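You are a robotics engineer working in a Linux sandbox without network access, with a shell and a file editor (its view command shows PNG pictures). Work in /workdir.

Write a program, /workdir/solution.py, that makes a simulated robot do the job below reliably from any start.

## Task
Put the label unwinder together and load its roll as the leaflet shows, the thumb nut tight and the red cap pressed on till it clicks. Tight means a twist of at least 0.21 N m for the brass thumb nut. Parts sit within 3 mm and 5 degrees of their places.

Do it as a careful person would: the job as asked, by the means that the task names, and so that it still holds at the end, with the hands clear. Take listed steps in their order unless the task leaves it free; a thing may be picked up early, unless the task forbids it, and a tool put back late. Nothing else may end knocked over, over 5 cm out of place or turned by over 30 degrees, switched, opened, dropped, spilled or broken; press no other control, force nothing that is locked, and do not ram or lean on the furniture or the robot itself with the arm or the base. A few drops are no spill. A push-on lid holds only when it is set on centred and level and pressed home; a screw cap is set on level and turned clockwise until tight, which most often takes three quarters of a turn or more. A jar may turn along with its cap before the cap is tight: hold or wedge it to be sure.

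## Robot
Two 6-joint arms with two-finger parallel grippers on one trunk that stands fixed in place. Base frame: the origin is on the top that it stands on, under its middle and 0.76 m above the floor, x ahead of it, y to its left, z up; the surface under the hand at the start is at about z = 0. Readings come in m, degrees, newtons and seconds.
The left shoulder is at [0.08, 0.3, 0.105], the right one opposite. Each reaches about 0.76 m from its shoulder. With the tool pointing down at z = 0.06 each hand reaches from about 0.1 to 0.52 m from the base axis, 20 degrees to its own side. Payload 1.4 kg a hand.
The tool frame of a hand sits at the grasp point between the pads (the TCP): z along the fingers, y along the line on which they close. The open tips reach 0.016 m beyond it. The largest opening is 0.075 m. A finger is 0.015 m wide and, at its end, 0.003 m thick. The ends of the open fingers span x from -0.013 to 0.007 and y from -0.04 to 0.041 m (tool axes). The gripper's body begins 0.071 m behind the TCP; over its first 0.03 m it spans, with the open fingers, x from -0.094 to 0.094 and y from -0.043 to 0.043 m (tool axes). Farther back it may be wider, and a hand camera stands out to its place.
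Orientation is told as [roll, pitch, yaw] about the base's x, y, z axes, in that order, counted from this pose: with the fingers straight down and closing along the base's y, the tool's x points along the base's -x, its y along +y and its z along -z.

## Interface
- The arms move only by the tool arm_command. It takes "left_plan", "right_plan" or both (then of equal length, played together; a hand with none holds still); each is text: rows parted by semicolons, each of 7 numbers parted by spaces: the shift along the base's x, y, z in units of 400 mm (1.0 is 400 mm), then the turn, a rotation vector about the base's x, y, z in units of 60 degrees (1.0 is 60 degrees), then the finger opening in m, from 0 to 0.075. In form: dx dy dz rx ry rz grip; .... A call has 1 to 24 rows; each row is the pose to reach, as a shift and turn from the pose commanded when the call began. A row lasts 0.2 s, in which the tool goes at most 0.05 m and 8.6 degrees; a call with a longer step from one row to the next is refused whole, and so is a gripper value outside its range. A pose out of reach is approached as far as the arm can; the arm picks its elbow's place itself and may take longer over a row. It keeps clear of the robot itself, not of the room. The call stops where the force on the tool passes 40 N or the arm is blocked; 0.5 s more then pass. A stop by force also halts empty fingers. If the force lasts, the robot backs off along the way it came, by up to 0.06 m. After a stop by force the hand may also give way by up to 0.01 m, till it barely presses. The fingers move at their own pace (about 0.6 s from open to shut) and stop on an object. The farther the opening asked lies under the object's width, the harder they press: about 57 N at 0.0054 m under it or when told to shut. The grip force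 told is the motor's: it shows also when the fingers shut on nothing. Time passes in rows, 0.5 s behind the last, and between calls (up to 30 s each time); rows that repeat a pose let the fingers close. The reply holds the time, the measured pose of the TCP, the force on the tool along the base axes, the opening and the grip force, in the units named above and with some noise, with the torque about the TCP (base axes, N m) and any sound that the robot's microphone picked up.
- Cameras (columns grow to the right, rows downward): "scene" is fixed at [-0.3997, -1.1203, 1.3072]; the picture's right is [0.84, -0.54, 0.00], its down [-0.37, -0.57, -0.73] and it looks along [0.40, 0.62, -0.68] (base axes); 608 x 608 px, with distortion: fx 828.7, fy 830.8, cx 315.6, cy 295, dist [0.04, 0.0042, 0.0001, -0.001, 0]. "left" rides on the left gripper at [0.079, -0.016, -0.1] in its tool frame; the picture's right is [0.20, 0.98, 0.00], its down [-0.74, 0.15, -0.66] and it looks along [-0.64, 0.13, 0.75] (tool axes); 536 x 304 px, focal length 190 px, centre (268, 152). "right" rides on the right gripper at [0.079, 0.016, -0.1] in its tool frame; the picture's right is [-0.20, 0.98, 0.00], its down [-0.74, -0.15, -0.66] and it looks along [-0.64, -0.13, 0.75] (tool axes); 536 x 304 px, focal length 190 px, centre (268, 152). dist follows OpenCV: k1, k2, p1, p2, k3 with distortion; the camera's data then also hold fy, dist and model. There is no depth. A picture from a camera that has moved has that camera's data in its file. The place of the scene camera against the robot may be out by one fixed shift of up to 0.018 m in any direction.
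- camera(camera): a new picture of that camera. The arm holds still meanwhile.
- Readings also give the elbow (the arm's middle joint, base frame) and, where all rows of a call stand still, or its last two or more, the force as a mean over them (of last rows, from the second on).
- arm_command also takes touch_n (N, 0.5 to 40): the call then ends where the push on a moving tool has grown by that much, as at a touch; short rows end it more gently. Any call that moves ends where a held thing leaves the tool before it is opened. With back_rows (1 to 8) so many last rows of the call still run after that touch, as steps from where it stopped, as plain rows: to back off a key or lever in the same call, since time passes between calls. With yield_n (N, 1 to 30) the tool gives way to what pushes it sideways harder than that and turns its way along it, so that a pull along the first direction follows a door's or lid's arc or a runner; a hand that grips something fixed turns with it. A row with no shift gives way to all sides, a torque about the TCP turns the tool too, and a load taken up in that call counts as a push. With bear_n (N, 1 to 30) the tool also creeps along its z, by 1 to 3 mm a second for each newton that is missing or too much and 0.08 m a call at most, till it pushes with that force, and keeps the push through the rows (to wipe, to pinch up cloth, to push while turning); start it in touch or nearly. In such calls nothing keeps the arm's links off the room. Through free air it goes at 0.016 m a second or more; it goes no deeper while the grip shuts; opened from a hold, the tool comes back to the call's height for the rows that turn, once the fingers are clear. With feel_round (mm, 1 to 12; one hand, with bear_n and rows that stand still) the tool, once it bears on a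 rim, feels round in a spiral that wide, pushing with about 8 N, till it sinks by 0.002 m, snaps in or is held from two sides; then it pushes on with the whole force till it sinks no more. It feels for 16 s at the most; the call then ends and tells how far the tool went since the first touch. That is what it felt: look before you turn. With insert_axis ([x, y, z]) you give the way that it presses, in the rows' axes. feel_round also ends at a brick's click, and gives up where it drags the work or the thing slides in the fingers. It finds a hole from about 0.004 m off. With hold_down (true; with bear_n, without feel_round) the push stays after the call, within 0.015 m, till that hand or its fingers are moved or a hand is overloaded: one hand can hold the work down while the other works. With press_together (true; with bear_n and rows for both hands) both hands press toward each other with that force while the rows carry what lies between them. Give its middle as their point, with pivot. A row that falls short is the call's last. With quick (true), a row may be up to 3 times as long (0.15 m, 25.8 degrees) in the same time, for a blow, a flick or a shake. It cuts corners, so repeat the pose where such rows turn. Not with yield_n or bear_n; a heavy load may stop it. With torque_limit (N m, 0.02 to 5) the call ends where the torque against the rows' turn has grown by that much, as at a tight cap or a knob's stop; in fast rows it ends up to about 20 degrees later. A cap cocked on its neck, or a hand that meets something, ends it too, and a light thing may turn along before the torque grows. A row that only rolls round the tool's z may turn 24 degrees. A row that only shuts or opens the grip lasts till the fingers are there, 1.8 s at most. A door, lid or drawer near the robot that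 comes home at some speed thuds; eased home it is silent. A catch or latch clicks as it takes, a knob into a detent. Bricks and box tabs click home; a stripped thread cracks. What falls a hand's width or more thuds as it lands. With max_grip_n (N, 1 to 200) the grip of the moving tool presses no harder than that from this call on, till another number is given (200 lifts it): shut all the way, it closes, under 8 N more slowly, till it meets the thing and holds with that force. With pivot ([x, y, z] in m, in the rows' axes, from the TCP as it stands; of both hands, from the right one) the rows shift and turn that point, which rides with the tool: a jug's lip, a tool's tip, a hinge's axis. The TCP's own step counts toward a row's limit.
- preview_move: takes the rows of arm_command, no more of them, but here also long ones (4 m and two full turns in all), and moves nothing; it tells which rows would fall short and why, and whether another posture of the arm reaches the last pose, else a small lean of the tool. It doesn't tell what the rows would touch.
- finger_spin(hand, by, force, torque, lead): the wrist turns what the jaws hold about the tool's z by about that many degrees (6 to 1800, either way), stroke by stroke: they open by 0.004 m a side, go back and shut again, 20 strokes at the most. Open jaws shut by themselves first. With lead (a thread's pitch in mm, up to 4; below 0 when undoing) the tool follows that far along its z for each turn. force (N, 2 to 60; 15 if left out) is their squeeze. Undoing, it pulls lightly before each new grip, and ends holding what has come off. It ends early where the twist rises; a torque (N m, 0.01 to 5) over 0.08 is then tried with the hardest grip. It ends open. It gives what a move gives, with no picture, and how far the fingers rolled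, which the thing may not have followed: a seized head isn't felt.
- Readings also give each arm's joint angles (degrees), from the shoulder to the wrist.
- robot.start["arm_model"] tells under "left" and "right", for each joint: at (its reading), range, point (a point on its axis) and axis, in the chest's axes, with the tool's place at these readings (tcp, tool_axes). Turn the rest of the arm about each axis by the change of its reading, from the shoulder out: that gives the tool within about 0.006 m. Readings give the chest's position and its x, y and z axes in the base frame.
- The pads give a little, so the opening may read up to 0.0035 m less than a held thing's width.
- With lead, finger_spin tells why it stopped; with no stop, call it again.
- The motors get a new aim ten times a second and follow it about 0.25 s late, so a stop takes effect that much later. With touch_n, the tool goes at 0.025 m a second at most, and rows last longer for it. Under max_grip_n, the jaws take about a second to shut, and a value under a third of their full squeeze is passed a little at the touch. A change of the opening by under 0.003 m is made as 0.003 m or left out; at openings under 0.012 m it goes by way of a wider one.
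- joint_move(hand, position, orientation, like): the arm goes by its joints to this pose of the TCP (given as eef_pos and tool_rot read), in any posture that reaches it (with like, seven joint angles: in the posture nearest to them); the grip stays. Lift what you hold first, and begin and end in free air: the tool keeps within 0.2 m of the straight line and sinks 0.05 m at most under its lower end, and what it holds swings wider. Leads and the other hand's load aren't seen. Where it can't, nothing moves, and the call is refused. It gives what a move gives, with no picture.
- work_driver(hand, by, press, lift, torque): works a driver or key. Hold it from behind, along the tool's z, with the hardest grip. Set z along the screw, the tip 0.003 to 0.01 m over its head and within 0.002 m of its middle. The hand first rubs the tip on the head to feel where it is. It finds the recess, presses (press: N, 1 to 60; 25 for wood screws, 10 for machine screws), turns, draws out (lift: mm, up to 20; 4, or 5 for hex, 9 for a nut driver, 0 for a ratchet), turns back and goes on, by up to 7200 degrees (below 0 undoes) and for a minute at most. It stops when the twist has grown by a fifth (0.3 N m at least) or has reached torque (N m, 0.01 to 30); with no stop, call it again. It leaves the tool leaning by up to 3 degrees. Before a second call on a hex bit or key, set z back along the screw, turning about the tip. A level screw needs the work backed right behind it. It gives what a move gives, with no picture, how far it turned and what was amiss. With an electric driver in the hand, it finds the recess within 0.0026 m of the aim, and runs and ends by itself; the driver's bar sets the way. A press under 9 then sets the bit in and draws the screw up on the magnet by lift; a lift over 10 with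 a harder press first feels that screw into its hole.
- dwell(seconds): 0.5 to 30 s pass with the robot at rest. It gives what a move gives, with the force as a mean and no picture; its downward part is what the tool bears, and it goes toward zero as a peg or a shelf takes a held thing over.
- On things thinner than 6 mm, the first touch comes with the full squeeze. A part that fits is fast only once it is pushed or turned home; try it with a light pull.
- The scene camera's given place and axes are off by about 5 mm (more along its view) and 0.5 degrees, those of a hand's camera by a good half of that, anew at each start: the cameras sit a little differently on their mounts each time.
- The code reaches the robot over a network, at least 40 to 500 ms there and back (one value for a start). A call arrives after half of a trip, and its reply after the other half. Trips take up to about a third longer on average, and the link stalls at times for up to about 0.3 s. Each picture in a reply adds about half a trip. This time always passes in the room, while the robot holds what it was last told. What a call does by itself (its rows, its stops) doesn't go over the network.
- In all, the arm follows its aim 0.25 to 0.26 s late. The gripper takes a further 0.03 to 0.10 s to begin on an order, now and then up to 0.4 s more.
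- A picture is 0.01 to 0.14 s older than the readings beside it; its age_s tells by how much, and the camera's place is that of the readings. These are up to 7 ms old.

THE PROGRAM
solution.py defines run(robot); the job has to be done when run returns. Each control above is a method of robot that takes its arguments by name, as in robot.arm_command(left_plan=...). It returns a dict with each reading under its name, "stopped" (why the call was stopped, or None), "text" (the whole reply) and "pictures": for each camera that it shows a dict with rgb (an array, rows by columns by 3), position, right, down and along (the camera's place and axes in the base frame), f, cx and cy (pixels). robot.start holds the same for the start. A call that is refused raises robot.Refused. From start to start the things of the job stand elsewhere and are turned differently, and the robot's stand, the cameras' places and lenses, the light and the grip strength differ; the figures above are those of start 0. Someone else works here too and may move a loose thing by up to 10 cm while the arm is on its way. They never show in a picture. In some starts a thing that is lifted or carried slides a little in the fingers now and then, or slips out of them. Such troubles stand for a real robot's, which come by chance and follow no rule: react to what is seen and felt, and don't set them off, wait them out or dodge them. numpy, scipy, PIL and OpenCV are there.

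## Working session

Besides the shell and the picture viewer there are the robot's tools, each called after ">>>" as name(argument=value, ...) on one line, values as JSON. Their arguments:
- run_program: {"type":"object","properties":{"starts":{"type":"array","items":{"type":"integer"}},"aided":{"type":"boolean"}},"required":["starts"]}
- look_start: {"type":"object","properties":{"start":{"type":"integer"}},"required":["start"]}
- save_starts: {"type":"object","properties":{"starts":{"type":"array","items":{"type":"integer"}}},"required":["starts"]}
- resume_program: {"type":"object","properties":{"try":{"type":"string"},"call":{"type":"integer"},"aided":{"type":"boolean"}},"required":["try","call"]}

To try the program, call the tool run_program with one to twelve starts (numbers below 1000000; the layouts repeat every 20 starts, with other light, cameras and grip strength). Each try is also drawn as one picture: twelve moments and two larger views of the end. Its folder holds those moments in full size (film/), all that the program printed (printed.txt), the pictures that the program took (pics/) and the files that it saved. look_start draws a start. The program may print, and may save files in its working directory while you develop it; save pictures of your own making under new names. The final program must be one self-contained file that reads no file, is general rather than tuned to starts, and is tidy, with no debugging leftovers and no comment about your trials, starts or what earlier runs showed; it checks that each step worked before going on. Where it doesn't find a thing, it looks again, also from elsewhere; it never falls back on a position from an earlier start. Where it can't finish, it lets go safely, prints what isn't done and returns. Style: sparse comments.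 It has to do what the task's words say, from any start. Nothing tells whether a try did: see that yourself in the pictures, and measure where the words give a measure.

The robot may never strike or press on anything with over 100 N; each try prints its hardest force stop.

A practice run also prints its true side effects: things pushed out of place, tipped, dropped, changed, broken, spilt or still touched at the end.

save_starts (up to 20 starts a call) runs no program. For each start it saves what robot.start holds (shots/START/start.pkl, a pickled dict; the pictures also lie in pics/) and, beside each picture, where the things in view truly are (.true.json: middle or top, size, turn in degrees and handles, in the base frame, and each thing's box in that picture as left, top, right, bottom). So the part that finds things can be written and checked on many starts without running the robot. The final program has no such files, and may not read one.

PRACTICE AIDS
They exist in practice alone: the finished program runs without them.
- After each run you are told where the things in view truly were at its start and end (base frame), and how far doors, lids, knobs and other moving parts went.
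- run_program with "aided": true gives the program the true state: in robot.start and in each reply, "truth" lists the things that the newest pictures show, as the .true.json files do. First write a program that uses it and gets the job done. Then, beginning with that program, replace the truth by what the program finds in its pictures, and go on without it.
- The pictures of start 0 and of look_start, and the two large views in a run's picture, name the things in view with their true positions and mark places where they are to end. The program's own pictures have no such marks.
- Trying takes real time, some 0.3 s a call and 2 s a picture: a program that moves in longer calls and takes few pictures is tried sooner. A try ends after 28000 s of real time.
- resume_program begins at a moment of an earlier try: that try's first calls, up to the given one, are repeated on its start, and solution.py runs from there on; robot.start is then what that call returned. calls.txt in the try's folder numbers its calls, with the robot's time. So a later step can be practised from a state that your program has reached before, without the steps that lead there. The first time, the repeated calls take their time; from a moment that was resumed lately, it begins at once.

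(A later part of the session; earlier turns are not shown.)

View /tmp/m.png

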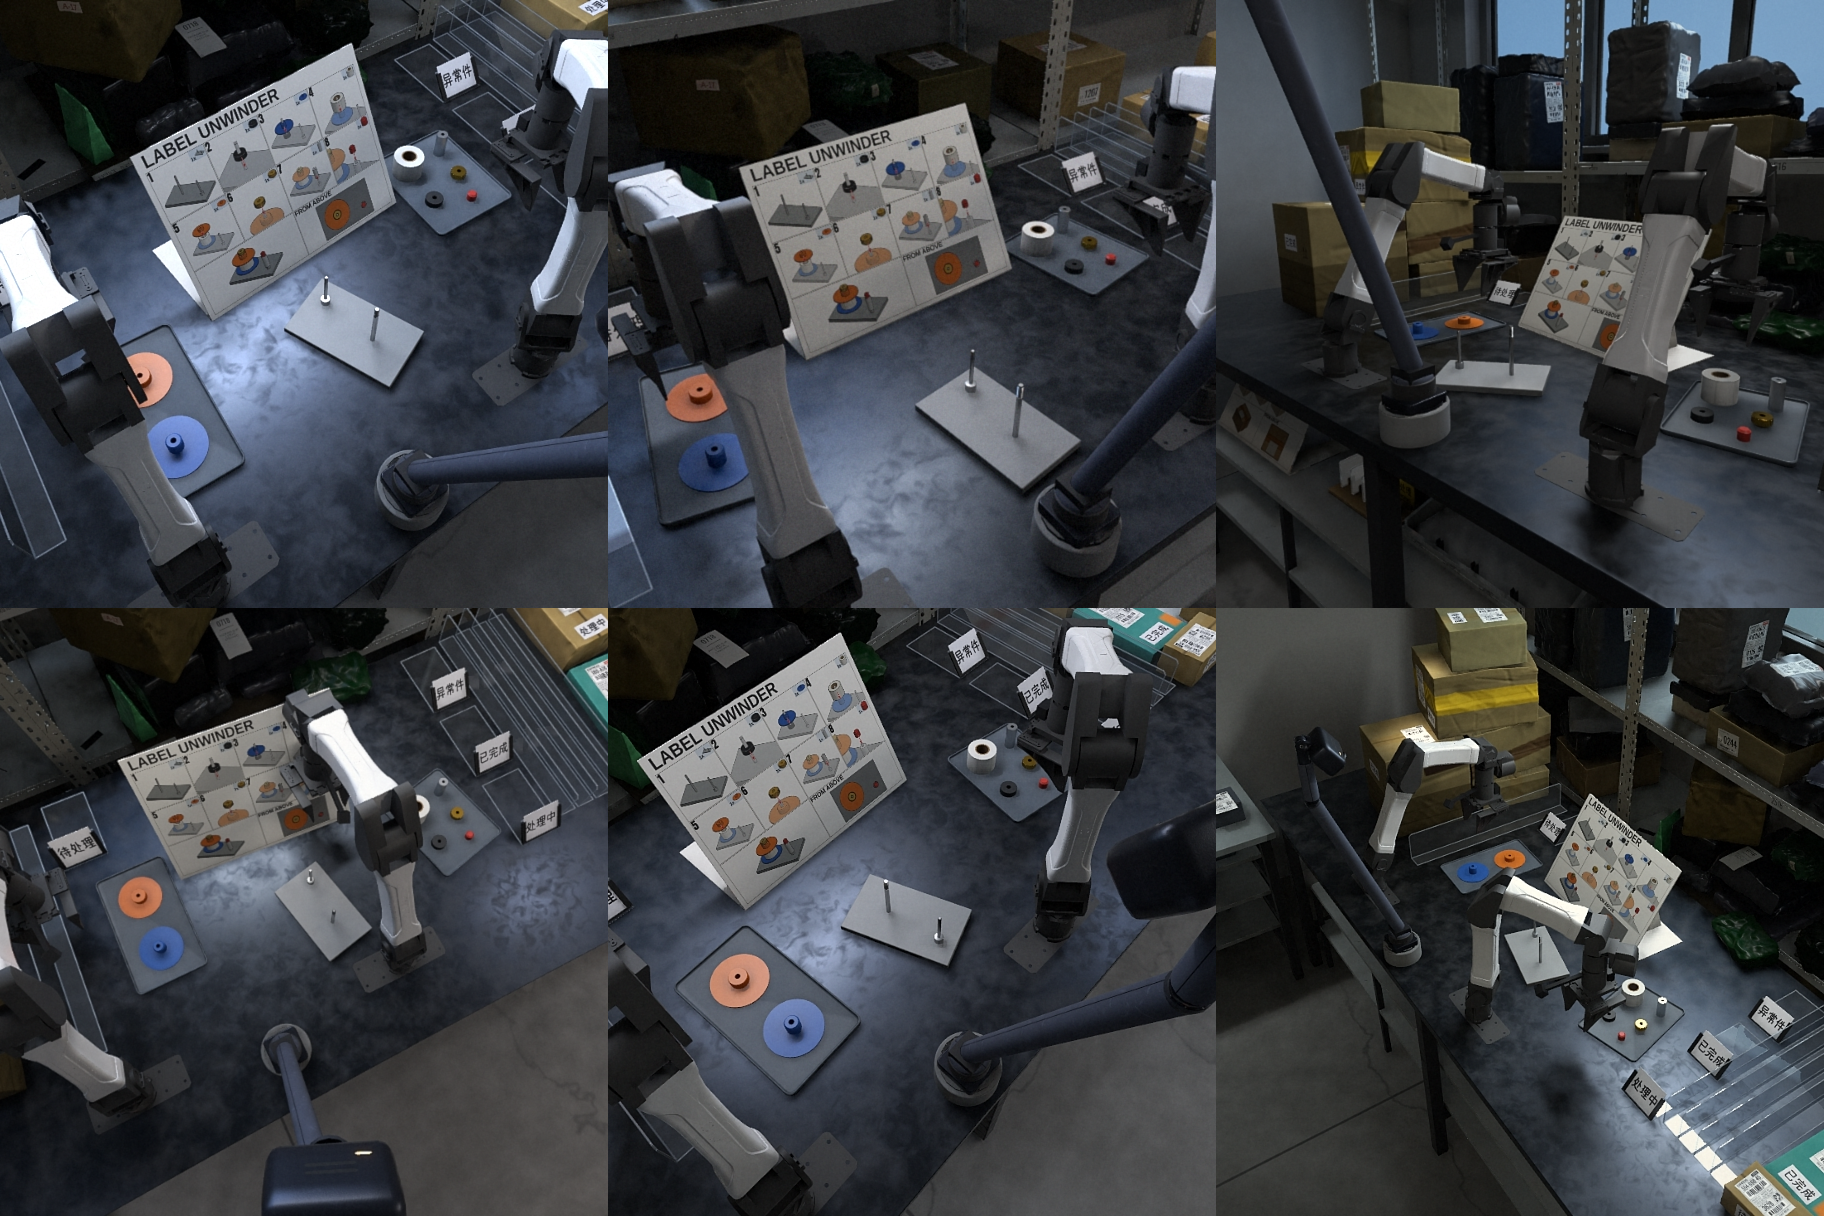

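View /tmp/m2.png

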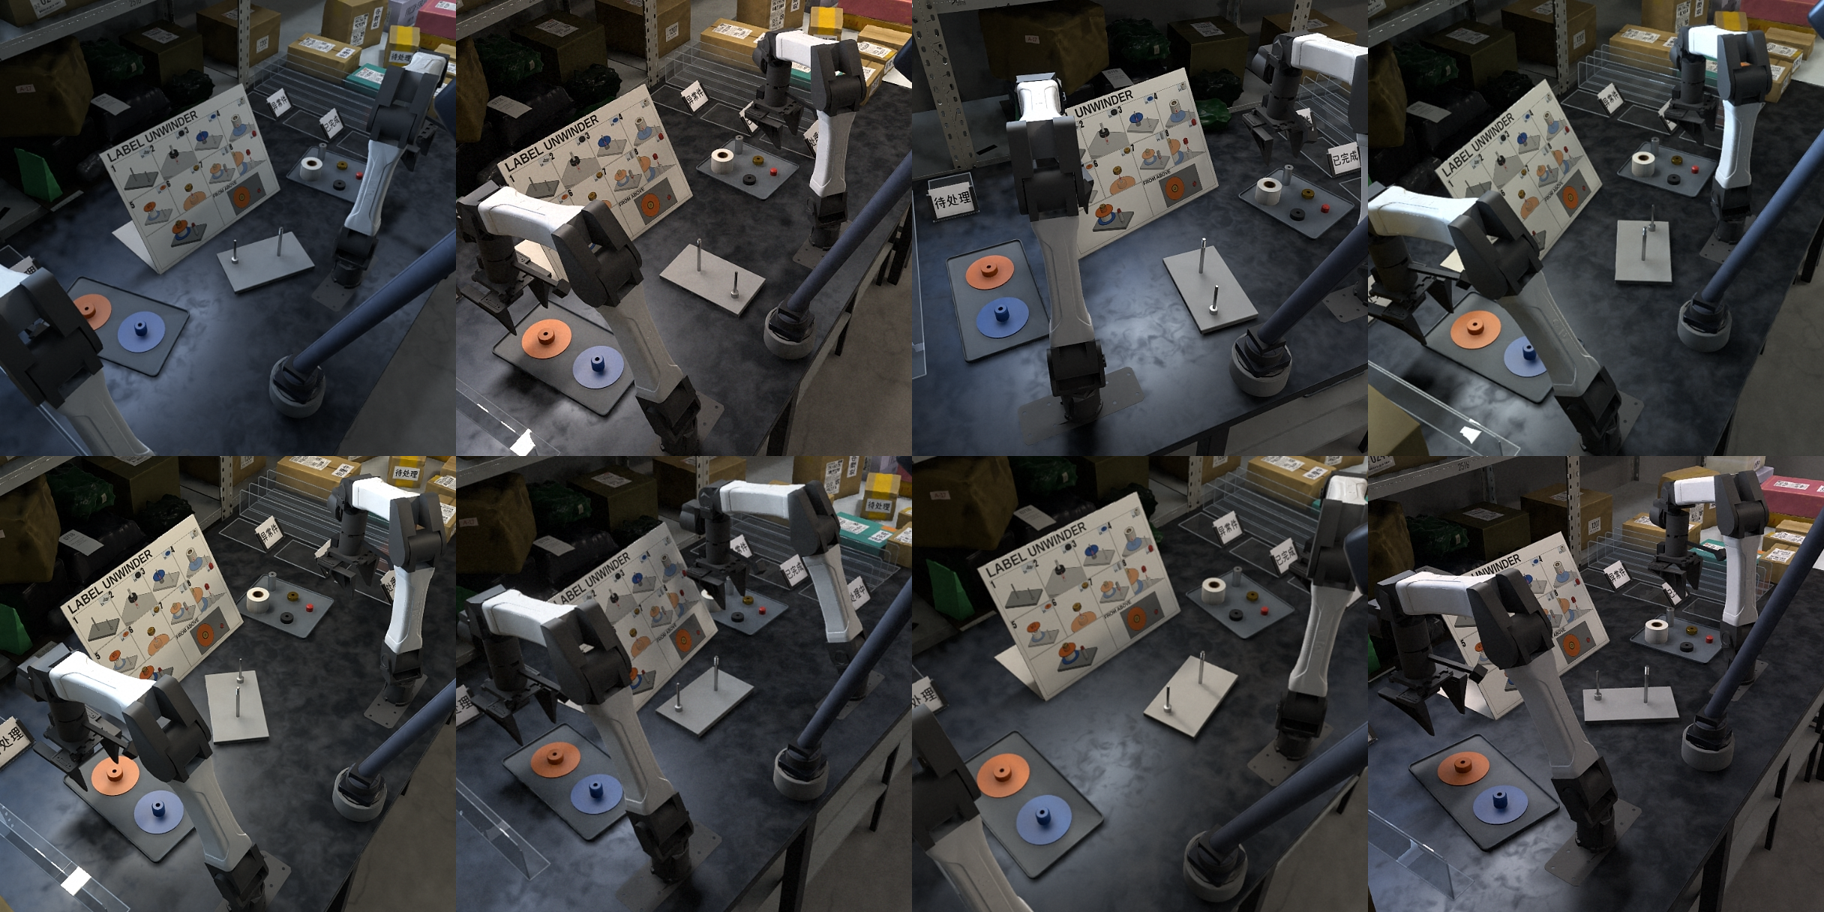

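```bash
cd /workdir; python3 -c "
import cv2,numpy as np
im=cv2.imread('shots/10/pics/000_scene.png')
src=np.float32([[30,148],[232,26],[298,172],[138,303]])
dst=np.float32([[0,0],[1400,0],[1400,1000],[0,1000]])
a=cv2.warpPerspective(im,cv2.getPerspectiveTransform(src,dst),(1400,1000),flags=cv2.INTER_CUBIC)
cv2.imwrite('/tmp/leaf.png',a)
"
```

```text
(no output)
```

View /tmp/leaf.png

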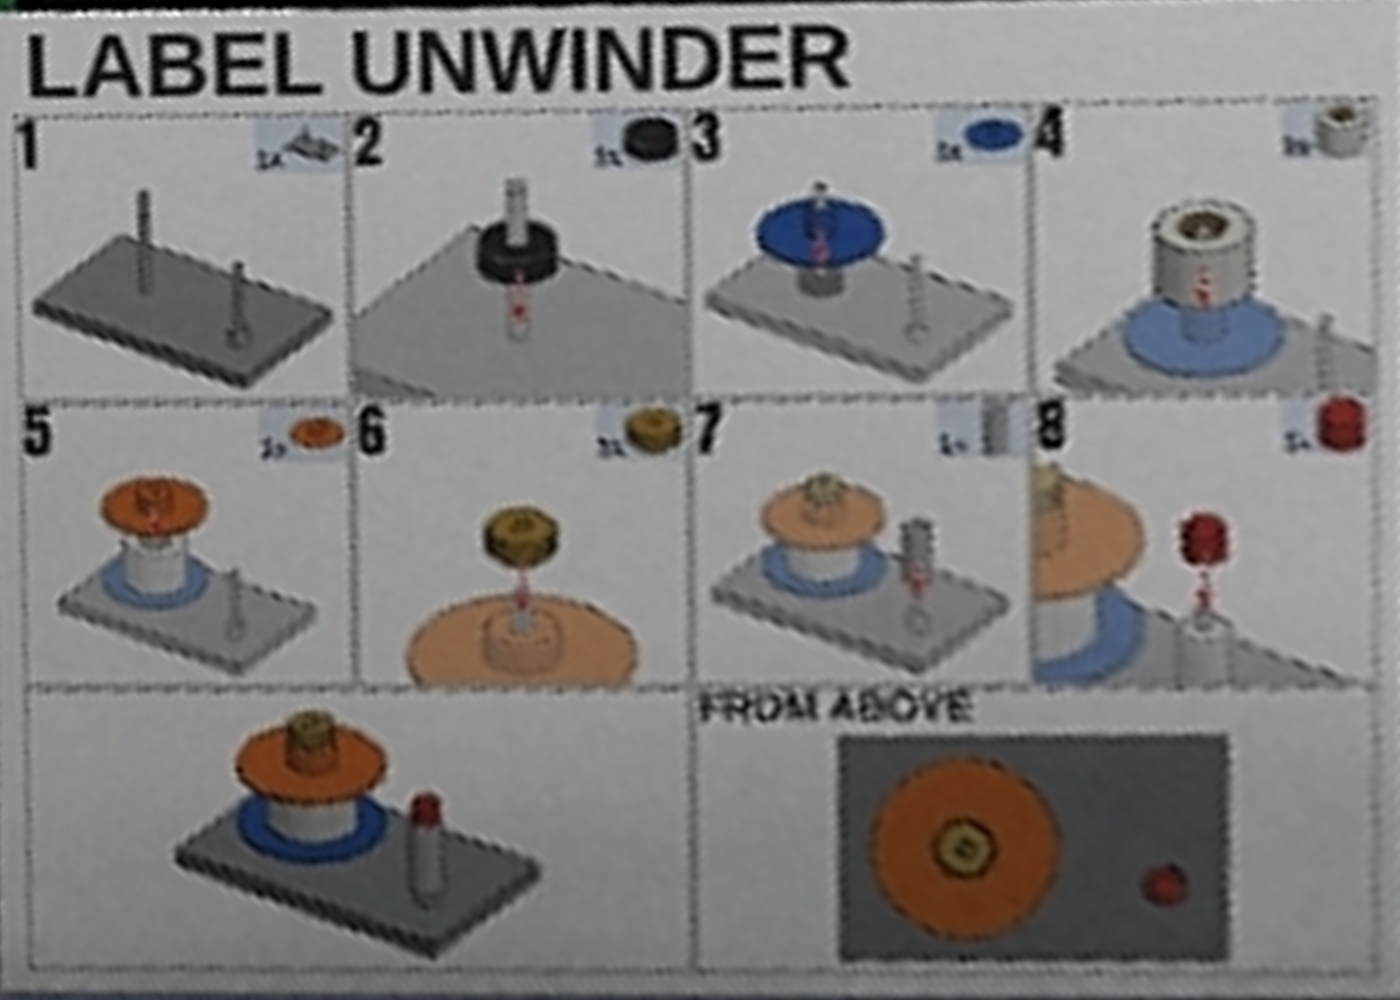

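>>> look_start(start=10)

```text
t: 0.0
left_eef_pos: [0.3979, 0.2961, 0.1005]
left_tool_rot: [-0.3, 1.3, -0.1]
left_ft_force: [0.5, -0.2, 0.0]
left_wrist_torque: [0.0, 0.02, -0.02]
left_opening: 0.0749
left_finger_force: 0.1
left_joint angles: [0.4, 25.8, 0.0, 78.6, 76.8, 89.6, 0.4]
left_elbow: [0.1948, 0.2989, 0.3432]
right_eef_pos: [0.1904, -0.5293, 0.1192]
right_tool_rot: [-0.9, 0.2, 0.2]
right_ft_force: [0.3, 0.7, 0.9]
right_wrist_torque: [-0.03, -0.02, -0.02]
right_opening: 0.0749
right_finger_force: 0.0
right_joint angles: [-52.3, 2.8, 0.0, 103.0, 73.5, 90.7, -52.5]
right_elbow: [0.0801, -0.326, 0.369]
chest position: [0.0, 0.0, 0.105]
chest axes: [[1.0, 0.0, 0.0], [0.0, 1.0, 0.0], [0.0, 0.0, 1.0]]
pictures: runs/002_start10/pics/000_scene.png, runs/002_start10/pics/000_right.png, runs/002_start10/pics/000_left.png
```

```bash
mkdir -p /workdir/dev; cd /workdir/dev; cat > kin.py <<'EOF'
import numpy as np, json, pickle
from scipy.spatial.transform import Rotation as Rot
DOWN=np.diag([-1.,1,-1])
def rpy(r): return Rot.from_euler('xyz',r,degrees=True).as_matrix()@DOWN
def rv(v): return Rot.from_rotvec(v).as_matrix()
IDX=[0,1,3,4,5,6]
class Kin:
    def __init__(s,start,side):
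        m=start['arm_model'][side]; c=np.array(start['chest position'])
        s.at=np.radians(np.array(m['at'])[IDX]); s.rng=np.radians(np.array(m['range'])[IDX])
        s.pt=np.array(m['point'])[IDX]+c; s.ax=np.array(m['axis'])[IDX]; s.ax/=np.linalg.norm(s.ax,axis=1)[:,None]
        s.p=np.array(m['tcp'])+c; s.R=Rot.from_matrix(np.array(m['tool_axes']).T).as_matrix()
    def fk(s,q,full=False):
        R=np.eye(3);t=np.zeros(3);A=[];P=[]
        for a,p,d in zip(s.ax,s.pt,q-s.at):
            A.append(R@a);P.append(R@p+t)
            Q=rv(a*d); t=t+R@(p-Q@p); R=R@Q
        p=R@s.p+t
        if full:
            A=np.array(A);P=np.array(P)
            return p,R@s.R,np.vstack([np.cross(A,p-P).T,A.T]),A,P
        return p,R@s.R
    def ik(s,p,R,q=None):
        if q is None:
            q=s.at.copy(); q[1:5]=np.radians([26,74,80,90])
            az=np.arctan2(p[1]-s.pt[0,1],p[0]-s.pt[0,0]); q[0]=az*s.ax[0,2]
            yaw=np.arctan2(-R[1,0],-R[0,0]); q[5]=np.clip(((yaw-az+np.pi)%(2*np.pi)-np.pi)*s.ax[5,2],-2,2)
        for i in range(60):
            pp,RR,J,_,_=s.fk(q,True)
            e=np.r_[p-pp,Rot.from_matrix(R@RR.T).as_rotvec()]
            if np.abs(e).max()<1e-5: break
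            dq=np.linalg.solve(J.T@J+1e-5*np.eye(6),J.T@e)
            q=np.clip(q+dq*min(1,0.3/np.abs(dq).max()),s.rng[:,0],s.rng[:,1])
        return q,np.linalg.norm(e[:3])+0.2*np.linalg.norm(e[3:])
def truth(s):
    T={}
    for c in ['scene','left','right']:
        for t in json.load(open(f'/workdir/shots/{s}/pics/000_{c}.true.json'))['things']: T[t['name']]=t
    return T
def start(s): return pickle.load(open(f'/workdir/shots/{s}/start.pkl','rb'))
EOF
cat > reach.py <<'EOF'
from kin import *
def ok(K,p):
    az=np.degrees(np.arctan2(p[1]-K.pt[0,1],p[0]-K.pt[0,0])); good=[]
    for d in range(-120,121,15):
        q,e=K.ik(np.array(p),rpy([0,0,az+d]))
        if e<1e-3 and q[2]>np.radians(15): good.append(d)
    if not good: return '--'
    return 'all' if 0 in good else '%d'%min(map(abs,good))
for s in range(20):
    st=start(s);T=truth(s);L=Kin(st,'left');R=Kin(st,'right')
    b=T['unwinder base'];a=np.radians(b['yaw']);M=np.array([[np.cos(a),-np.sin(a)],[np.sin(a),np.cos(a)]])
    sp=b['centre'][:2]+M@[-0.035,0];po=b['centre'][:2]+M@[0.068,-0.02]
    out=[f'{s:2d}']
    for n,p in [('sp',[*sp,0.145]),('po',[*po,0.14]),('blue',T['blue hub flange']['centre'][:2]+[0.06]),('or',T['orange top flange']['centre'][:2]+[0.06])]:
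        out.append(f'{n} L {np.hypot(p[0]-.06,p[1]-.3):.2f} {ok(L,p):3s} R {np.hypot(p[0]-.06,p[1]+.3):.2f} {ok(R,p):3s}|')
    p=T['guide roller']['centre'][:2]+[0.1]
    out.append(f'roller R {np.hypot(p[0]-.06,p[1]+.3):.2f} {ok(R,p)}')
    print(*out)
EOF
python3 reach.py
```

```text
 0 sp L 0.27 all R 0.35 all| po L 0.31 all R 0.40 90 | blue L 0.29 all R 0.76 -- | or L 0.41 all R 0.81 -- | roller R 0.45 105
 1 sp L 0.34 all R 0.36 45 | po L 0.34 all R 0.28 all| blue L 0.26 all R 0.70 -- | or L 0.38 all R 0.77 -- | roller R 0.35 all
 2 sp L 0.52 --  R 0.22 all| po L 0.45 --  R 0.31 all| blue L 0.24 all R 0.59 -- | or L 0.37 all R 0.63 -- | roller R 0.34 all
 3 sp L 0.44 --  R 0.19 all| po L 0.51 --  R 0.23 all| blue L 0.25 all R 0.54 -- | or L 0.37 all R 0.62 -- | roller R 0.51 --
 4 sp L 0.56 --  R 0.29 all| po L 0.52 --  R 0.20 all| blue L 0.29 all R 0.51 120| or L 0.40 all R 0.57 -- | roller R 0.41 all
 5 sp L 0.34 all R 0.40 105| po L 0.33 all R 0.32 all| blue L 0.17 all R 0.65 -- | or L 0.30 all R 0.69 -- | roller R 0.47 120
 6 sp L 0.44 --  R 0.26 all| po L 0.47 --  R 0.35 all| blue L 0.20 all R 0.58 -- | or L 0.32 all R 0.62 -- | roller R 0.48 120
 7 sp L 0.35 all R 0.28 all| po L 0.40 90  R 0.32 all| blue L 0.28 all R 0.67 -- | or L 0.41 all R 0.71 -- | roller R 0.49 --
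 8 sp L 0.33 all R 0.36 30 | po L 0.23 all R 0.43 -- | blue L 0.25 all R 0.71 -- | or L 0.36 all R 0.74 -- | roller R 0.36 all
 9 sp L 0.52 --  R 0.17 all| po L 0.56 --  R 0.26 all| blue L 0.29 all R 0.52 -- | or L 0.41 all R 0.59 -- | roller R 0.42 30
10 sp L 0.48 --  R 0.29 all| po L 0.45 --  R 0.20 all| blue L 0.25 all R 0.47 75 | or L 0.35 all R 0.54 -- | roller R 0.44 75
11 sp L 0.59 --  R 0.23 all| po L 0.52 --  R 0.31 all| blue L 0.30 all R 0.57 -- | or L 0.42 all R 0.64 -- | roller R 0.46 105
12 sp L 0.57 --  R 0.16 all| po L 0.52 --  R 0.26 all| blue L 0.33 all R 0.47 75 | or L 0.42 all R 0.58 -- | roller R 0.44 75
13 sp L 0.39 90  R 0.31 all| po L 0.34 all R 0.28 all| blue L 0.21 all R 0.60 -- | or L 0.34 all R 0.66 -- | roller R 0.39 all
14 sp L 0.36 15  R 0.34 all| po L 0.29 all R 0.32 all| blue L 0.24 all R 0.72 -- | or L 0.36 all R 0.77 -- | roller R 0.38 all
15 sp L 0.43 --  R 0.23 all| po L 0.54 --  R 0.18 all| blue L 0.22 all R 0.55 -- | or L 0.34 all R 0.61 -- | roller R 0.37 all
16 sp L 0.41 120 R 0.37 60 | po L 0.52 --  R 0.36 all| blue L 0.24 all R 0.60 -- | or L 0.37 all R 0.66 -- | roller R 0.47 120
17 sp L 0.45 --  R 0.30 all| po L 0.38 60  R 0.39 75 | blue L 0.21 all R 0.61 -- | or L 0.34 all R 0.66 -- | roller R 0.49 --
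18 sp L 0.63 --  R 0.23 all| po L 0.54 --  R 0.26 all| blue L 0.26 all R 0.49 105| or L 0.37 all R 0.56 -- | roller R 0.52 --
19 sp L 0.39 90  R 0.26 all| po L 0.39 75  R 0.35 all| blue L 0.18 all R 0.66 -- | or L 0.30 all R 0.67 -- | roller R 0.29 all
```

```bash
cd /workdir/dev; cat > reach2.py <<'EOF'
from kin import *
st=start(0);R=Kin(st,'right')
for t in [0,5,10,15,20,25,30,40]:
    out=[]
    for z in [0.01,0.04,0.07,0.1,0.13,0.16,0.2,0.25]:
        rs=[];q=None
        for r in np.arange(0.05,0.7,0.01):
            qq,e=R.ik(np.array([0.06+r,-0.3,z]),rpy([0,-t,0]))
            if e<5e-4 and qq[2]>np.radians(12): rs.append(r)
        out.append(f'z{z}:{min(rs):.2f}-{max(rs):.2f}' if rs else f'z{z}: none')
    print(t,*out)
print(rpy([0,-20,0])[:,2])
EOF
python3 reach2.py
```

```text
0 z0.01:0.05-0.46 z0.04:0.05-0.45 z0.07:0.05-0.43 z0.1:0.05-0.41 z0.13:0.07-0.37 z0.16:0.13-0.32 z0.2: none z0.25: none
5 z0.01:0.05-0.49 z0.04:0.05-0.48 z0.07:0.05-0.46 z0.1:0.05-0.44 z0.13:0.07-0.41 z0.16:0.11-0.37 z0.2: none z0.25: none
10 z0.01:0.05-0.51 z0.04:0.05-0.50 z0.07:0.05-0.48 z0.1:0.05-0.47 z0.13:0.06-0.44 z0.16:0.09-0.41 z0.2:0.16-0.34 z0.25: none
15 z0.01:0.05-0.53 z0.04:0.05-0.52 z0.07:0.05-0.51 z0.1:0.05-0.49 z0.13:0.06-0.47 z0.16:0.08-0.45 z0.2:0.13-0.40 z0.25: none
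20 z0.01:0.05-0.55 z0.04:0.05-0.54 z0.07:0.05-0.53 z0.1:0.05-0.52 z0.13:0.05-0.50 z0.16:0.07-0.48 z0.2:0.11-0.44 z0.25:0.20-0.35
25 z0.01:0.05-0.57 z0.04:0.05-0.56 z0.07:0.05-0.55 z0.1:0.05-0.54 z0.13:0.05-0.52 z0.16:0.06-0.50 z0.2:0.10-0.47 z0.25:0.16-0.41
30 z0.01:0.06-0.60 z0.04:0.05-0.59 z0.07:0.05-0.58 z0.1:0.05-0.56 z0.13:0.05-0.55 z0.16:0.06-0.53 z0.2:0.08-0.50 z0.25:0.13-0.45
40 z0.01:0.11-0.64 z0.04:0.09-0.63 z0.07:0.07-0.62 z0.1:0.05-0.61 z0.13:0.05-0.59 z0.16:0.05-0.58 z0.2:0.06-0.55 z0.25:0.09-0.51
[ 0.34202014  0.         -0.93969262]
```

```bash
cd /workdir/dev; cat > exp_lib.py <<'EOF'
import numpy as np, pickle, os, sys, time
from scipy.spatial.transform import Rotation as Rot
DOWN=np.diag([-1.,1,-1])
def rpy(r): return Rot.from_euler('xyz',r,degrees=True).as_matrix()@DOWN
def rv(v): return Rot.from_rotvec(v).as_matrix()
def ori(yaw,pitch=0,roll=0): return rpy([roll,-pitch,yaw])
AX={'left':np.array([.06,.3]),'right':np.array([.06,-.3])}
class Bot:
    def __init__(s,robot):
        s.r=robot; s.last=robot.start; s.log=[('start',{},robot.start)]; s.grip={'left':.075,'right':.075}; s.T={}
        s.note(robot.start)
    def note(s,o):
        for t in (o.get('truth') or []) if isinstance(o.get('truth'),list) else (o.get('truth') or {}).get('things',[]): s.T[t['name']]=t
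    def call(s,name,**k):
        o=getattr(s.r,name)(**k); s.log.append((name,k,o)); s.note(o)
        if 'left_eef_pos' in o: s.last=o
        return o
    def pose(s,h): return np.array(s.last[h+'_eef_pos']),rpy(s.last[h+'_tool_rot'])
    def rows(s,h,rows,**k):
        txt='; '.join(' '.join('%.5f'%v for v in [*(np.array(d)/.4),*(np.degrees(w)/60),g]) for d,w,g in rows)
        return s.call('arm_command',**{h+'_plan':txt},**k)
    def shift(s,h,d,w=(0,0,0),grip=None,step=.04,hold=0,**k):
        if grip is not None: s.grip[h]=grip
        d=np.array(d,float);w=np.array(w,float)
        n=int(max(1,np.ceil(np.linalg.norm(d)/step),np.ceil(np.degrees(np.linalg.norm(w))/8)))
        return s.rows(h,[(d*min(i,n)/n,w*min(i,n)/n,s.grip[h]) for i in range(1,n+1+hold)],**k)
    def go(s,h,p,R=None,it=1,**k):
        for i in range(it):
            p0,R0=s.pose(h)
            w=np.zeros(3) if R is None else Rot.from_matrix(R@R0.T).as_rotvec()
            o=s.shift(h,np.array(p)-p0,w,**k)
            p1,R1=s.pose(h)
            print(h,'go',np.round(p,3),'err mm',((p1-p)*1e3).round(1),'deg',None if R is None else np.degrees(Rot.from_matrix(R1@R.T).as_rotvec()).round(1),'F',o[h+'_ft_force'],o['stopped'],list(o.get('pictures',{})),o['t'])
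        return o
    def az(s,h,p): d=np.array(p[:2])-AX[h]; return np.degrees(np.arctan2(d[1],d[0]))
    def pic(s,c): return s.call('camera',camera=c)
    def save(s): pickle.dump(s.log,open('log.pkl','wb'))
EOF
cat > e1.py <<'EOF'
def run(robot):
    b=Bot(robot)
    print(os.getcwd(), os.path.exists('/workdir/dev/kin.py'), [m for m in dir(robot) if m[0]!='_'])
    print(type(robot.start.get('truth')))
    try:
        c=np.array(b.T['unwinder base']['centre'])
        for h in ['right','left']:
            p0,R0=b.pose(h)
            b.go(h,p0+[-.06,0,.07],ori(0,20))
            az=b.az(h,c); u=np.array([np.cos(np.radians(az)),np.sin(np.radians(az)),0]); v=np.array([-u[1],u[0],0])
            for (du,dv,z,yaw,pit,rol) in [(-.02,0,.19,0,15,0),(-.03,0,.15,0,5,0),(-.06,0,.15,0,20,0),(-.1,0,.15,0,30,0),(0,0,.15,0,15,0),(0,0,.15,35,15,0),(0,0,.15,-35,15,0),(-.03,.05,.15,0,10,10),(-.03,-.05,.15,0,10,-10),(-.03,0,.14,0,0,0),(-.03,0,.15,0,5,0),(-.02,0,.19,0,15,0)]:
                p=c+du*u+dv*v; p[2]=z
                o=b.go(h,p,ori(az+yaw,pit,rol),it=2)
                o=b.pic(h)
            print(o['text']); print(o.keys())
            b.go(h,p0+[-.06,0,.07],ori(0,20))
    finally: b.save()
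EOF
cat exp_lib.py e1.py > ../solution.py
```

```text
(no output)
```

>>> run_program(starts=[1], aided=true)

```text
start 1: the program ran to its end; ended at 74 s after 76 calls; force stops 0; side effects: none; picture: runs/003_start1/film.png
truly, at the start (base frame, m): unwinder base middle [0.215, -0.009, 0.053], turned -145.0 degrees; brake collar middle [0.288, -0.288, 0.01], turned -77.0 degrees; blue hub flange middle [0.31, 0.357, 0.017], turned -84.0 degrees; blank label roll middle [0.376, -0.272, 0.025], turned -77.0 degrees; orange top flange middle [0.437, 0.369, 0.013], turned -84.0 degrees; guide roller middle [0.401, -0.354, 0.029], turned -77.0 degrees; brass thumb nut middle [0.33, -0.36, 0.012], turned -77.0 degrees; red post cap middle [0.27, -0.359, 0.012], turned -77.0 degrees; flange tray middle [0.374, 0.363, 0.005], turned -84.0 degrees; unwinder parts tray middle [0.332, -0.324, 0.01], turned -77.0 degrees; status card middle [0.438, -0.535, 0.033], turned -90.0 degrees; done sign stand middle [0.499, -0.535, 0.026], turned -90.0 degrees; in-progress sign stand middle [0.299, -0.535, 0.026], turned -90.0 degrees; left end divider middle [0.495, 0.544, 0.045], turned -91.0 degrees; status card middle [0.652, 0.429, 0.033], turned -91.0 degrees; status card middle [0.238, -0.535, 0.033], turned -90.0 degrees
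truly, at the end (base frame, m): unwinder base middle [0.215, -0.009, 0.053], turned -145.0 degrees; brake collar middle [0.288, -0.288, 0.01], turned -77.0 degrees; blue hub flange middle [0.31, 0.357, 0.017], turned -84.0 degrees; blank label roll middle [0.376, -0.272, 0.025], turned -77.0 degrees; orange top flange middle [0.437, 0.369, 0.013], turned -84.0 degrees; guide roller middle [0.401, -0.354, 0.029], turned -77.0 degrees; brass thumb nut middle [0.33, -0.36, 0.012], turned -77.0 degrees; red post cap middle [0.27, -0.359, 0.012], turned -77.0 degrees; unwinder parts tray middle [0.332, -0.324, 0.01], turned -77.0 degrees; flange tray middle [0.374, 0.363, 0.005], turned -84.0 degrees; status card middle [0.238, -0.535, 0.033], turned -90.0 degrees; status card middle [0.438, -0.535, 0.033], turned -90.0 degrees; in-progress sign stand middle [0.299, -0.535, 0.026], turned -90.0 degrees; done sign stand middle [0.499, -0.535, 0.026], turned -90.0 degrees; left end divider middle [0.495, 0.544, 0.045], turned -91.0 degrees; label unwinder leaflet middle [0.574, 0.041, 0.133], turned -88.0 degrees
one [] 41.4
left go [0.202 0.018 0.15 ] err mm [-0.4 -1.4  2.3] deg [-0.8 -0.2  0. ] F [1.5, -1.5, 1.3] None [] 42.9
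left go [0.202 0.018 0.15 ] err mm [-0.3  0.7 -0.7] deg [0.2 0.2 0.1] F [1.2, -2.1, 1.0] None [] 43.9
left go [0.188 0.045 0.15 ] err mm [ 0.3 -0.4  0. ] deg [0.4 0.1 0.1] F [0.1, -0.3, 0.9] None [] 45.3
left go [0.188 0.045 0.15 ] err mm [-0.8  0.5 -1.9] deg [ 0.1 -0.2  0. ] F [0.6, -1.6, 1.8] None [] 46.2
left go [0.17 0.08 0.15] err mm [0.  0.1 1. ] deg [ 0.1  0.2 -0. ] F [0.5, -1.8, 1.2] None [] 47.7
left go [0.17 0.08 0.15] err mm [0.2 0.4 0.1] deg [ 0.  -0.1  0. ] F [-0.4, -0.1, 0.4] None [] 48.7
left go [ 0.215 -0.009  0.15 ] err mm [ 0.5 -0.9 -2.1] deg [-0.5 -0.1 -0.4] F [0.7, 0.5, -0.4] None [] 50.4
left go [ 0.215 -0.009  0.15 ] err mm [-0.4  1.2  1. ] deg [-0.1  0.2 -0.1] F [-0.1, 0.6, 0.2] None [] 51.3
left go [ 0.215 -0.009  0.15 ] err mm [-0.6 -1.1  0.7] deg [ 0.   0.2 -0.1] F [-1.1, 2.9, -2.2] None [] 53.4
left go [ 0.215 -0.009  0.15 ] err mm [ 0.8 -0.2  0.9] deg [0.  0.1 0.4] F [0.6, -0.3, 1.1] None [] 54.3
left go [ 0.215 -0.009  0.15 ] err mm [-0.1  1.3 -0.8] deg [-0.  -0.7 -0.1] F [1.6, 0.0, 0.6] None [] 57.2
left go [ 0.215 -0.009  0.15 ] err mm [ 0.5 -0.1  0.4] deg [-0.  -0.3  0.1] F [-0.9, 0.6, 0.2] None [] 58.1
left go [0.246 0.04  0.15 ] err mm [-1.1 -2.2 -1.7] deg [-0.3  0.6 -0.8] F [-0.1, -1.0, 1.3] None [] 60.2
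left go [0.246 0.04  0.15 ] err mm [ 0.5 -0.2 -0.1] deg [-0.1  0.   0.3] F [-0.6, 0.1, 0.4] None [] 61.2
left go [ 0.157 -0.005  0.15 ] err mm [0.9 1.7 1.9] deg [ 0.4 -0.4  0.2] F [1.4, -1.8, 1.7] None [] 62.8
left go [ 0.157 -0.005  0.15 ] err mm [ 1.4  0.2 -0.4] deg [ 0.  -0.1  0.3] F [0.7, -1.7, -0.4] None [] 63.8
left go [0.202 0.018 0.14 ] err mm [-3.8  0.6  0. ] deg [-0.4  0.6 -0. ] F [-0.7, 1.1, 0.6] None [] 65.2
left go [0.202 0.018 0.14 ] err mm [-0.1 -0.4 -0.3] deg [ 0.1  0.3 -0. ] F [-2.1, 2.8, -1.3] None [] 66.2
left go [0.202 0.018 0.15 ] err mm [ 1.6 -0.9 -0.7] deg [ 0.2 -0.2  0.2] F [2.3, -3.3, 2.0] None [] 67.7
left go [0.202 0.018 0.15 ] err mm [ 0.2  0.9 -0.7] deg [ 0.3 -0.1  0.1] F [-0.4, 0.2, 0.6] None [] 68.6
left go [0.206 0.009 0.19 ] err mm [-0.6 -0.4 -0.7] deg [ 0.1 -0.3 -0.3] F [0.6, -1.2, 0.9] None [] 70.1
left go [0.206 0.009 0.19 ] err mm [ 0.2 -0.5  1.3] deg [-0.1  0.  -0.1] F [-0.8, 0.5, -0.9] None [] 71.0
taken
dict_keys(['stopped', 'text', 'taken', 'truth', 'pictures'])
left go [0.338 0.296 0.179] err mm [-0.5  1.   0.6] deg [ 0.3 -0.1 -0.1] F [-1.9, 0.2, -1.8] None [] 73.7
```

```bash
cd /workdir; ls runs/003_start1 runs/003_start1/pics | head -30; head -30 runs/003_start1/printed.txt; cat > dev/mont.py <<'EOF'
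import sys,cv2,numpy as np
def mont(ims,cols,out,scale=1):
    ims=[cv2.resize(i,None,fx=scale,fy=scale,interpolation=cv2.INTER_CUBIC if scale>1 else cv2.INTER_AREA) if scale!=1 else i for i in ims]
    h=max(i.shape[0] for i in ims);w=max(i.shape[1] for i in ims);rows=-(-len(ims)//cols)
    W=np.zeros((h*rows,w*cols,3),np.uint8)
    for k,i in enumerate(ims): W[h*(k//cols):h*(k//cols)+i.shape[0],w*(k%cols):w*(k%cols)+i.shape[1]]=i
    cv2.imwrite(out,W)
if __name__=='__main__':
    mont([cv2.imread(f) for f in sys.argv[4:]],int(sys.argv[2]),sys.argv[1],float(sys.argv[3]))
EOF
python3 dev/mont.py /tmp/m.png 3 1 $(ls runs/003_start1/pics/*right.png | tail -12)
```

```text
runs/003_start1:
calls.txt
film
film.png
log.pkl
pics
printed.txt
solution.py

runs/003_start1/pics:
000_left.json
000_left.png
000_right.json
000_right.png
000_scene.json
000_scene.png
004_right.json
004_right.png
008_right.json
008_right.png
011_right.json
011_right.png
015_right.json
015_right.png
018_right.json
018_right.png
022_right.json
022_right.png
025_right.json
025_right.png
/workdir/runs/003_start1 True ['Refused', 'start']
<class 'list'>
right go [ 0.337 -0.296  0.187] err mm [-0.4  0.6  1. ] deg [ 0.   0.1 -0.1] F [1.4, 0.0, 0.6] None [] 1.3
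right go [ 0.206 -0.027  0.19 ] err mm [ 0.5 -1.2 -1.4] deg [-0.1 -0.2 -0.1] F [-0.3, -2.4, -2.1] None [] 3.6
right go [ 0.206 -0.027  0.19 ] err mm [-0.1 -0.  -0.1] deg [0.1 0.  0.1] F [0.3, -2.2, -1.7] None [] 4.5
right go [ 0.201 -0.035  0.15 ] err mm [1.2 2.  2.8] deg [ 0.5 -0.1  0.1] F [-0.5, -0.5, 0.2] None [] 6.0
right go [ 0.201 -0.035  0.15 ] err mm [-0.6 -0.6 -1.3] deg [-0.3  0.3  0.1] F [1.7, 0.8, -0.3] None [] 6.9
right go [ 0.187 -0.062  0.15 ] err mm [-0.1  0.2 -1.1] deg [-0.2  0.  -0.3] F [1.5, 0.8, 1.8] None [] 8.4
right go [ 0.187 -0.062  0.15 ] err mm [-0.8 -0.2  0. ] deg [ 0.  -0.2 -0. ] F [0.3, 0.1, -0.2] None [] 9.4
right go [ 0.168 -0.097  0.15 ] err mm [0.  0.1 0.6] deg [-0.1  0.2  0.5] F [1.4, 0.4, 1.2] None [] 10.8
right go [ 0.168 -0.097  0.15 ] err mm [-0.4 -0.4 -0.2] deg [0.3 0.1 0. ] F [0.1, 0.1, 0.2] None [] 11.8
right go [ 0.215 -0.009  0.15 ] err mm [-0.8 -0.8 -1.5] deg [ 0.2 -0.  -0. ] F [-1.2, -2.4, -1.7] None [] 13.5
right go [ 0.215 -0.009  0.15 ] err mm [1.  1.1 1.1] deg [-0.2 -0.1 -0. ] F [-0.7, -1.3, -0.6] None [] 14.4
right go [ 0.215 -0.009  0.15 ] err mm [ 0.9 -0.3  0.3] deg [ 0.1 -0.6 -0.5] F [0.1, -0.4, -0.1] None [] 16.5
right go [ 0.215 -0.009  0.15 ] err mm [-1.  -1.6  0.4] deg [-0.1  0.2  0.3] F [-1.2, -0.7, -0.4] None [] 17.4
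right go [ 0.215 -0.009  0.15 ] err mm [0.1 1.6 0.3] deg [0.6 0.4 0.2] F [-0.2, 1.8, 1.8] None [] 20.3
right go [ 0.215 -0.009  0.15 ] err mm [-0.1  0.  -0.3] deg [-0.2 -0.1  0.1] F [-0.9, -1.5, -0.2] None [] 21.2
right go [ 0.157 -0.012  0.15 ] err mm [ 2.4 -0.4 -0.6] deg [-0.1 -0.4 -0.8] F [0.9, 2.1, 1.7] None [] 23.4
right go [ 0.157 -0.012  0.15 ] err mm [ 0.   0.5 -0.7] deg [ 0.  -0.1  0. ] F [0.7, 0.5, -0.3] None [] 24.4
right go [ 0.245 -0.059  0.15 ] err mm [-2.8  0.9  0.6] deg [0.  0.4 0.5] F [-0.9, -1.1, -1.7] None [] 26.2
right go [ 0.245 -0.059  0.15 ] err mm [-0.2 -1.   1. ] deg [-0.2  0.1  0.1] F [-0.2, 1.1, 0.4] None [] 27.1
right go [ 0.201 -0.035  0.14 ] err mm [ 2.  -2.5 -0.2] deg [ 0.2 -0.3  0. ] F [-1.3, -1.9, -1.8] None [] 28.6
right go [ 0.201 -0.035  0.14 ] err mm [ 0.3  0.4 -0.6] deg [-0.   0.1 -0.1] F [-2.5, -2.4, -1.3] None [] 29.5
right go [ 0.201 -0.035  0.15 ] err mm [-0.4  2.1 -0.5] deg [-0.3  0.1  0. ] F [0.6, 2.4, 0.7] None [] 30.8
right go [ 0.201 -0.035  0.15 ] err mm [-0.7 -0.  -0.5] deg [-0.2  0.1 -0.1] F [0.5, 1.6, 0.9] None [] 31.7
right go [ 0.206 -0.027  0.19 ] err mm [-0.4 -1.6 -1.8] deg [-0.3  0.1 -0.3] F [-1.1, -0.6, -2.1] None [] 33.2
right go [ 0.206 -0.027  0.19 ] err mm [0.5 0.4 1.2] deg [ 0.4 -0.  -0. ] F [-0.2, -1.4, -1.4] None [] 34.1
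taken
dict_keys(['stopped', 'text', 'taken', 'truth', 'pictures'])
right go [ 0.337 -0.296  0.187] err mm [-2.3  0.5  1.4] deg [-0.3 -0.3  0.3] F [-2.5, -0.1, -1.9] None [] 36.8
```

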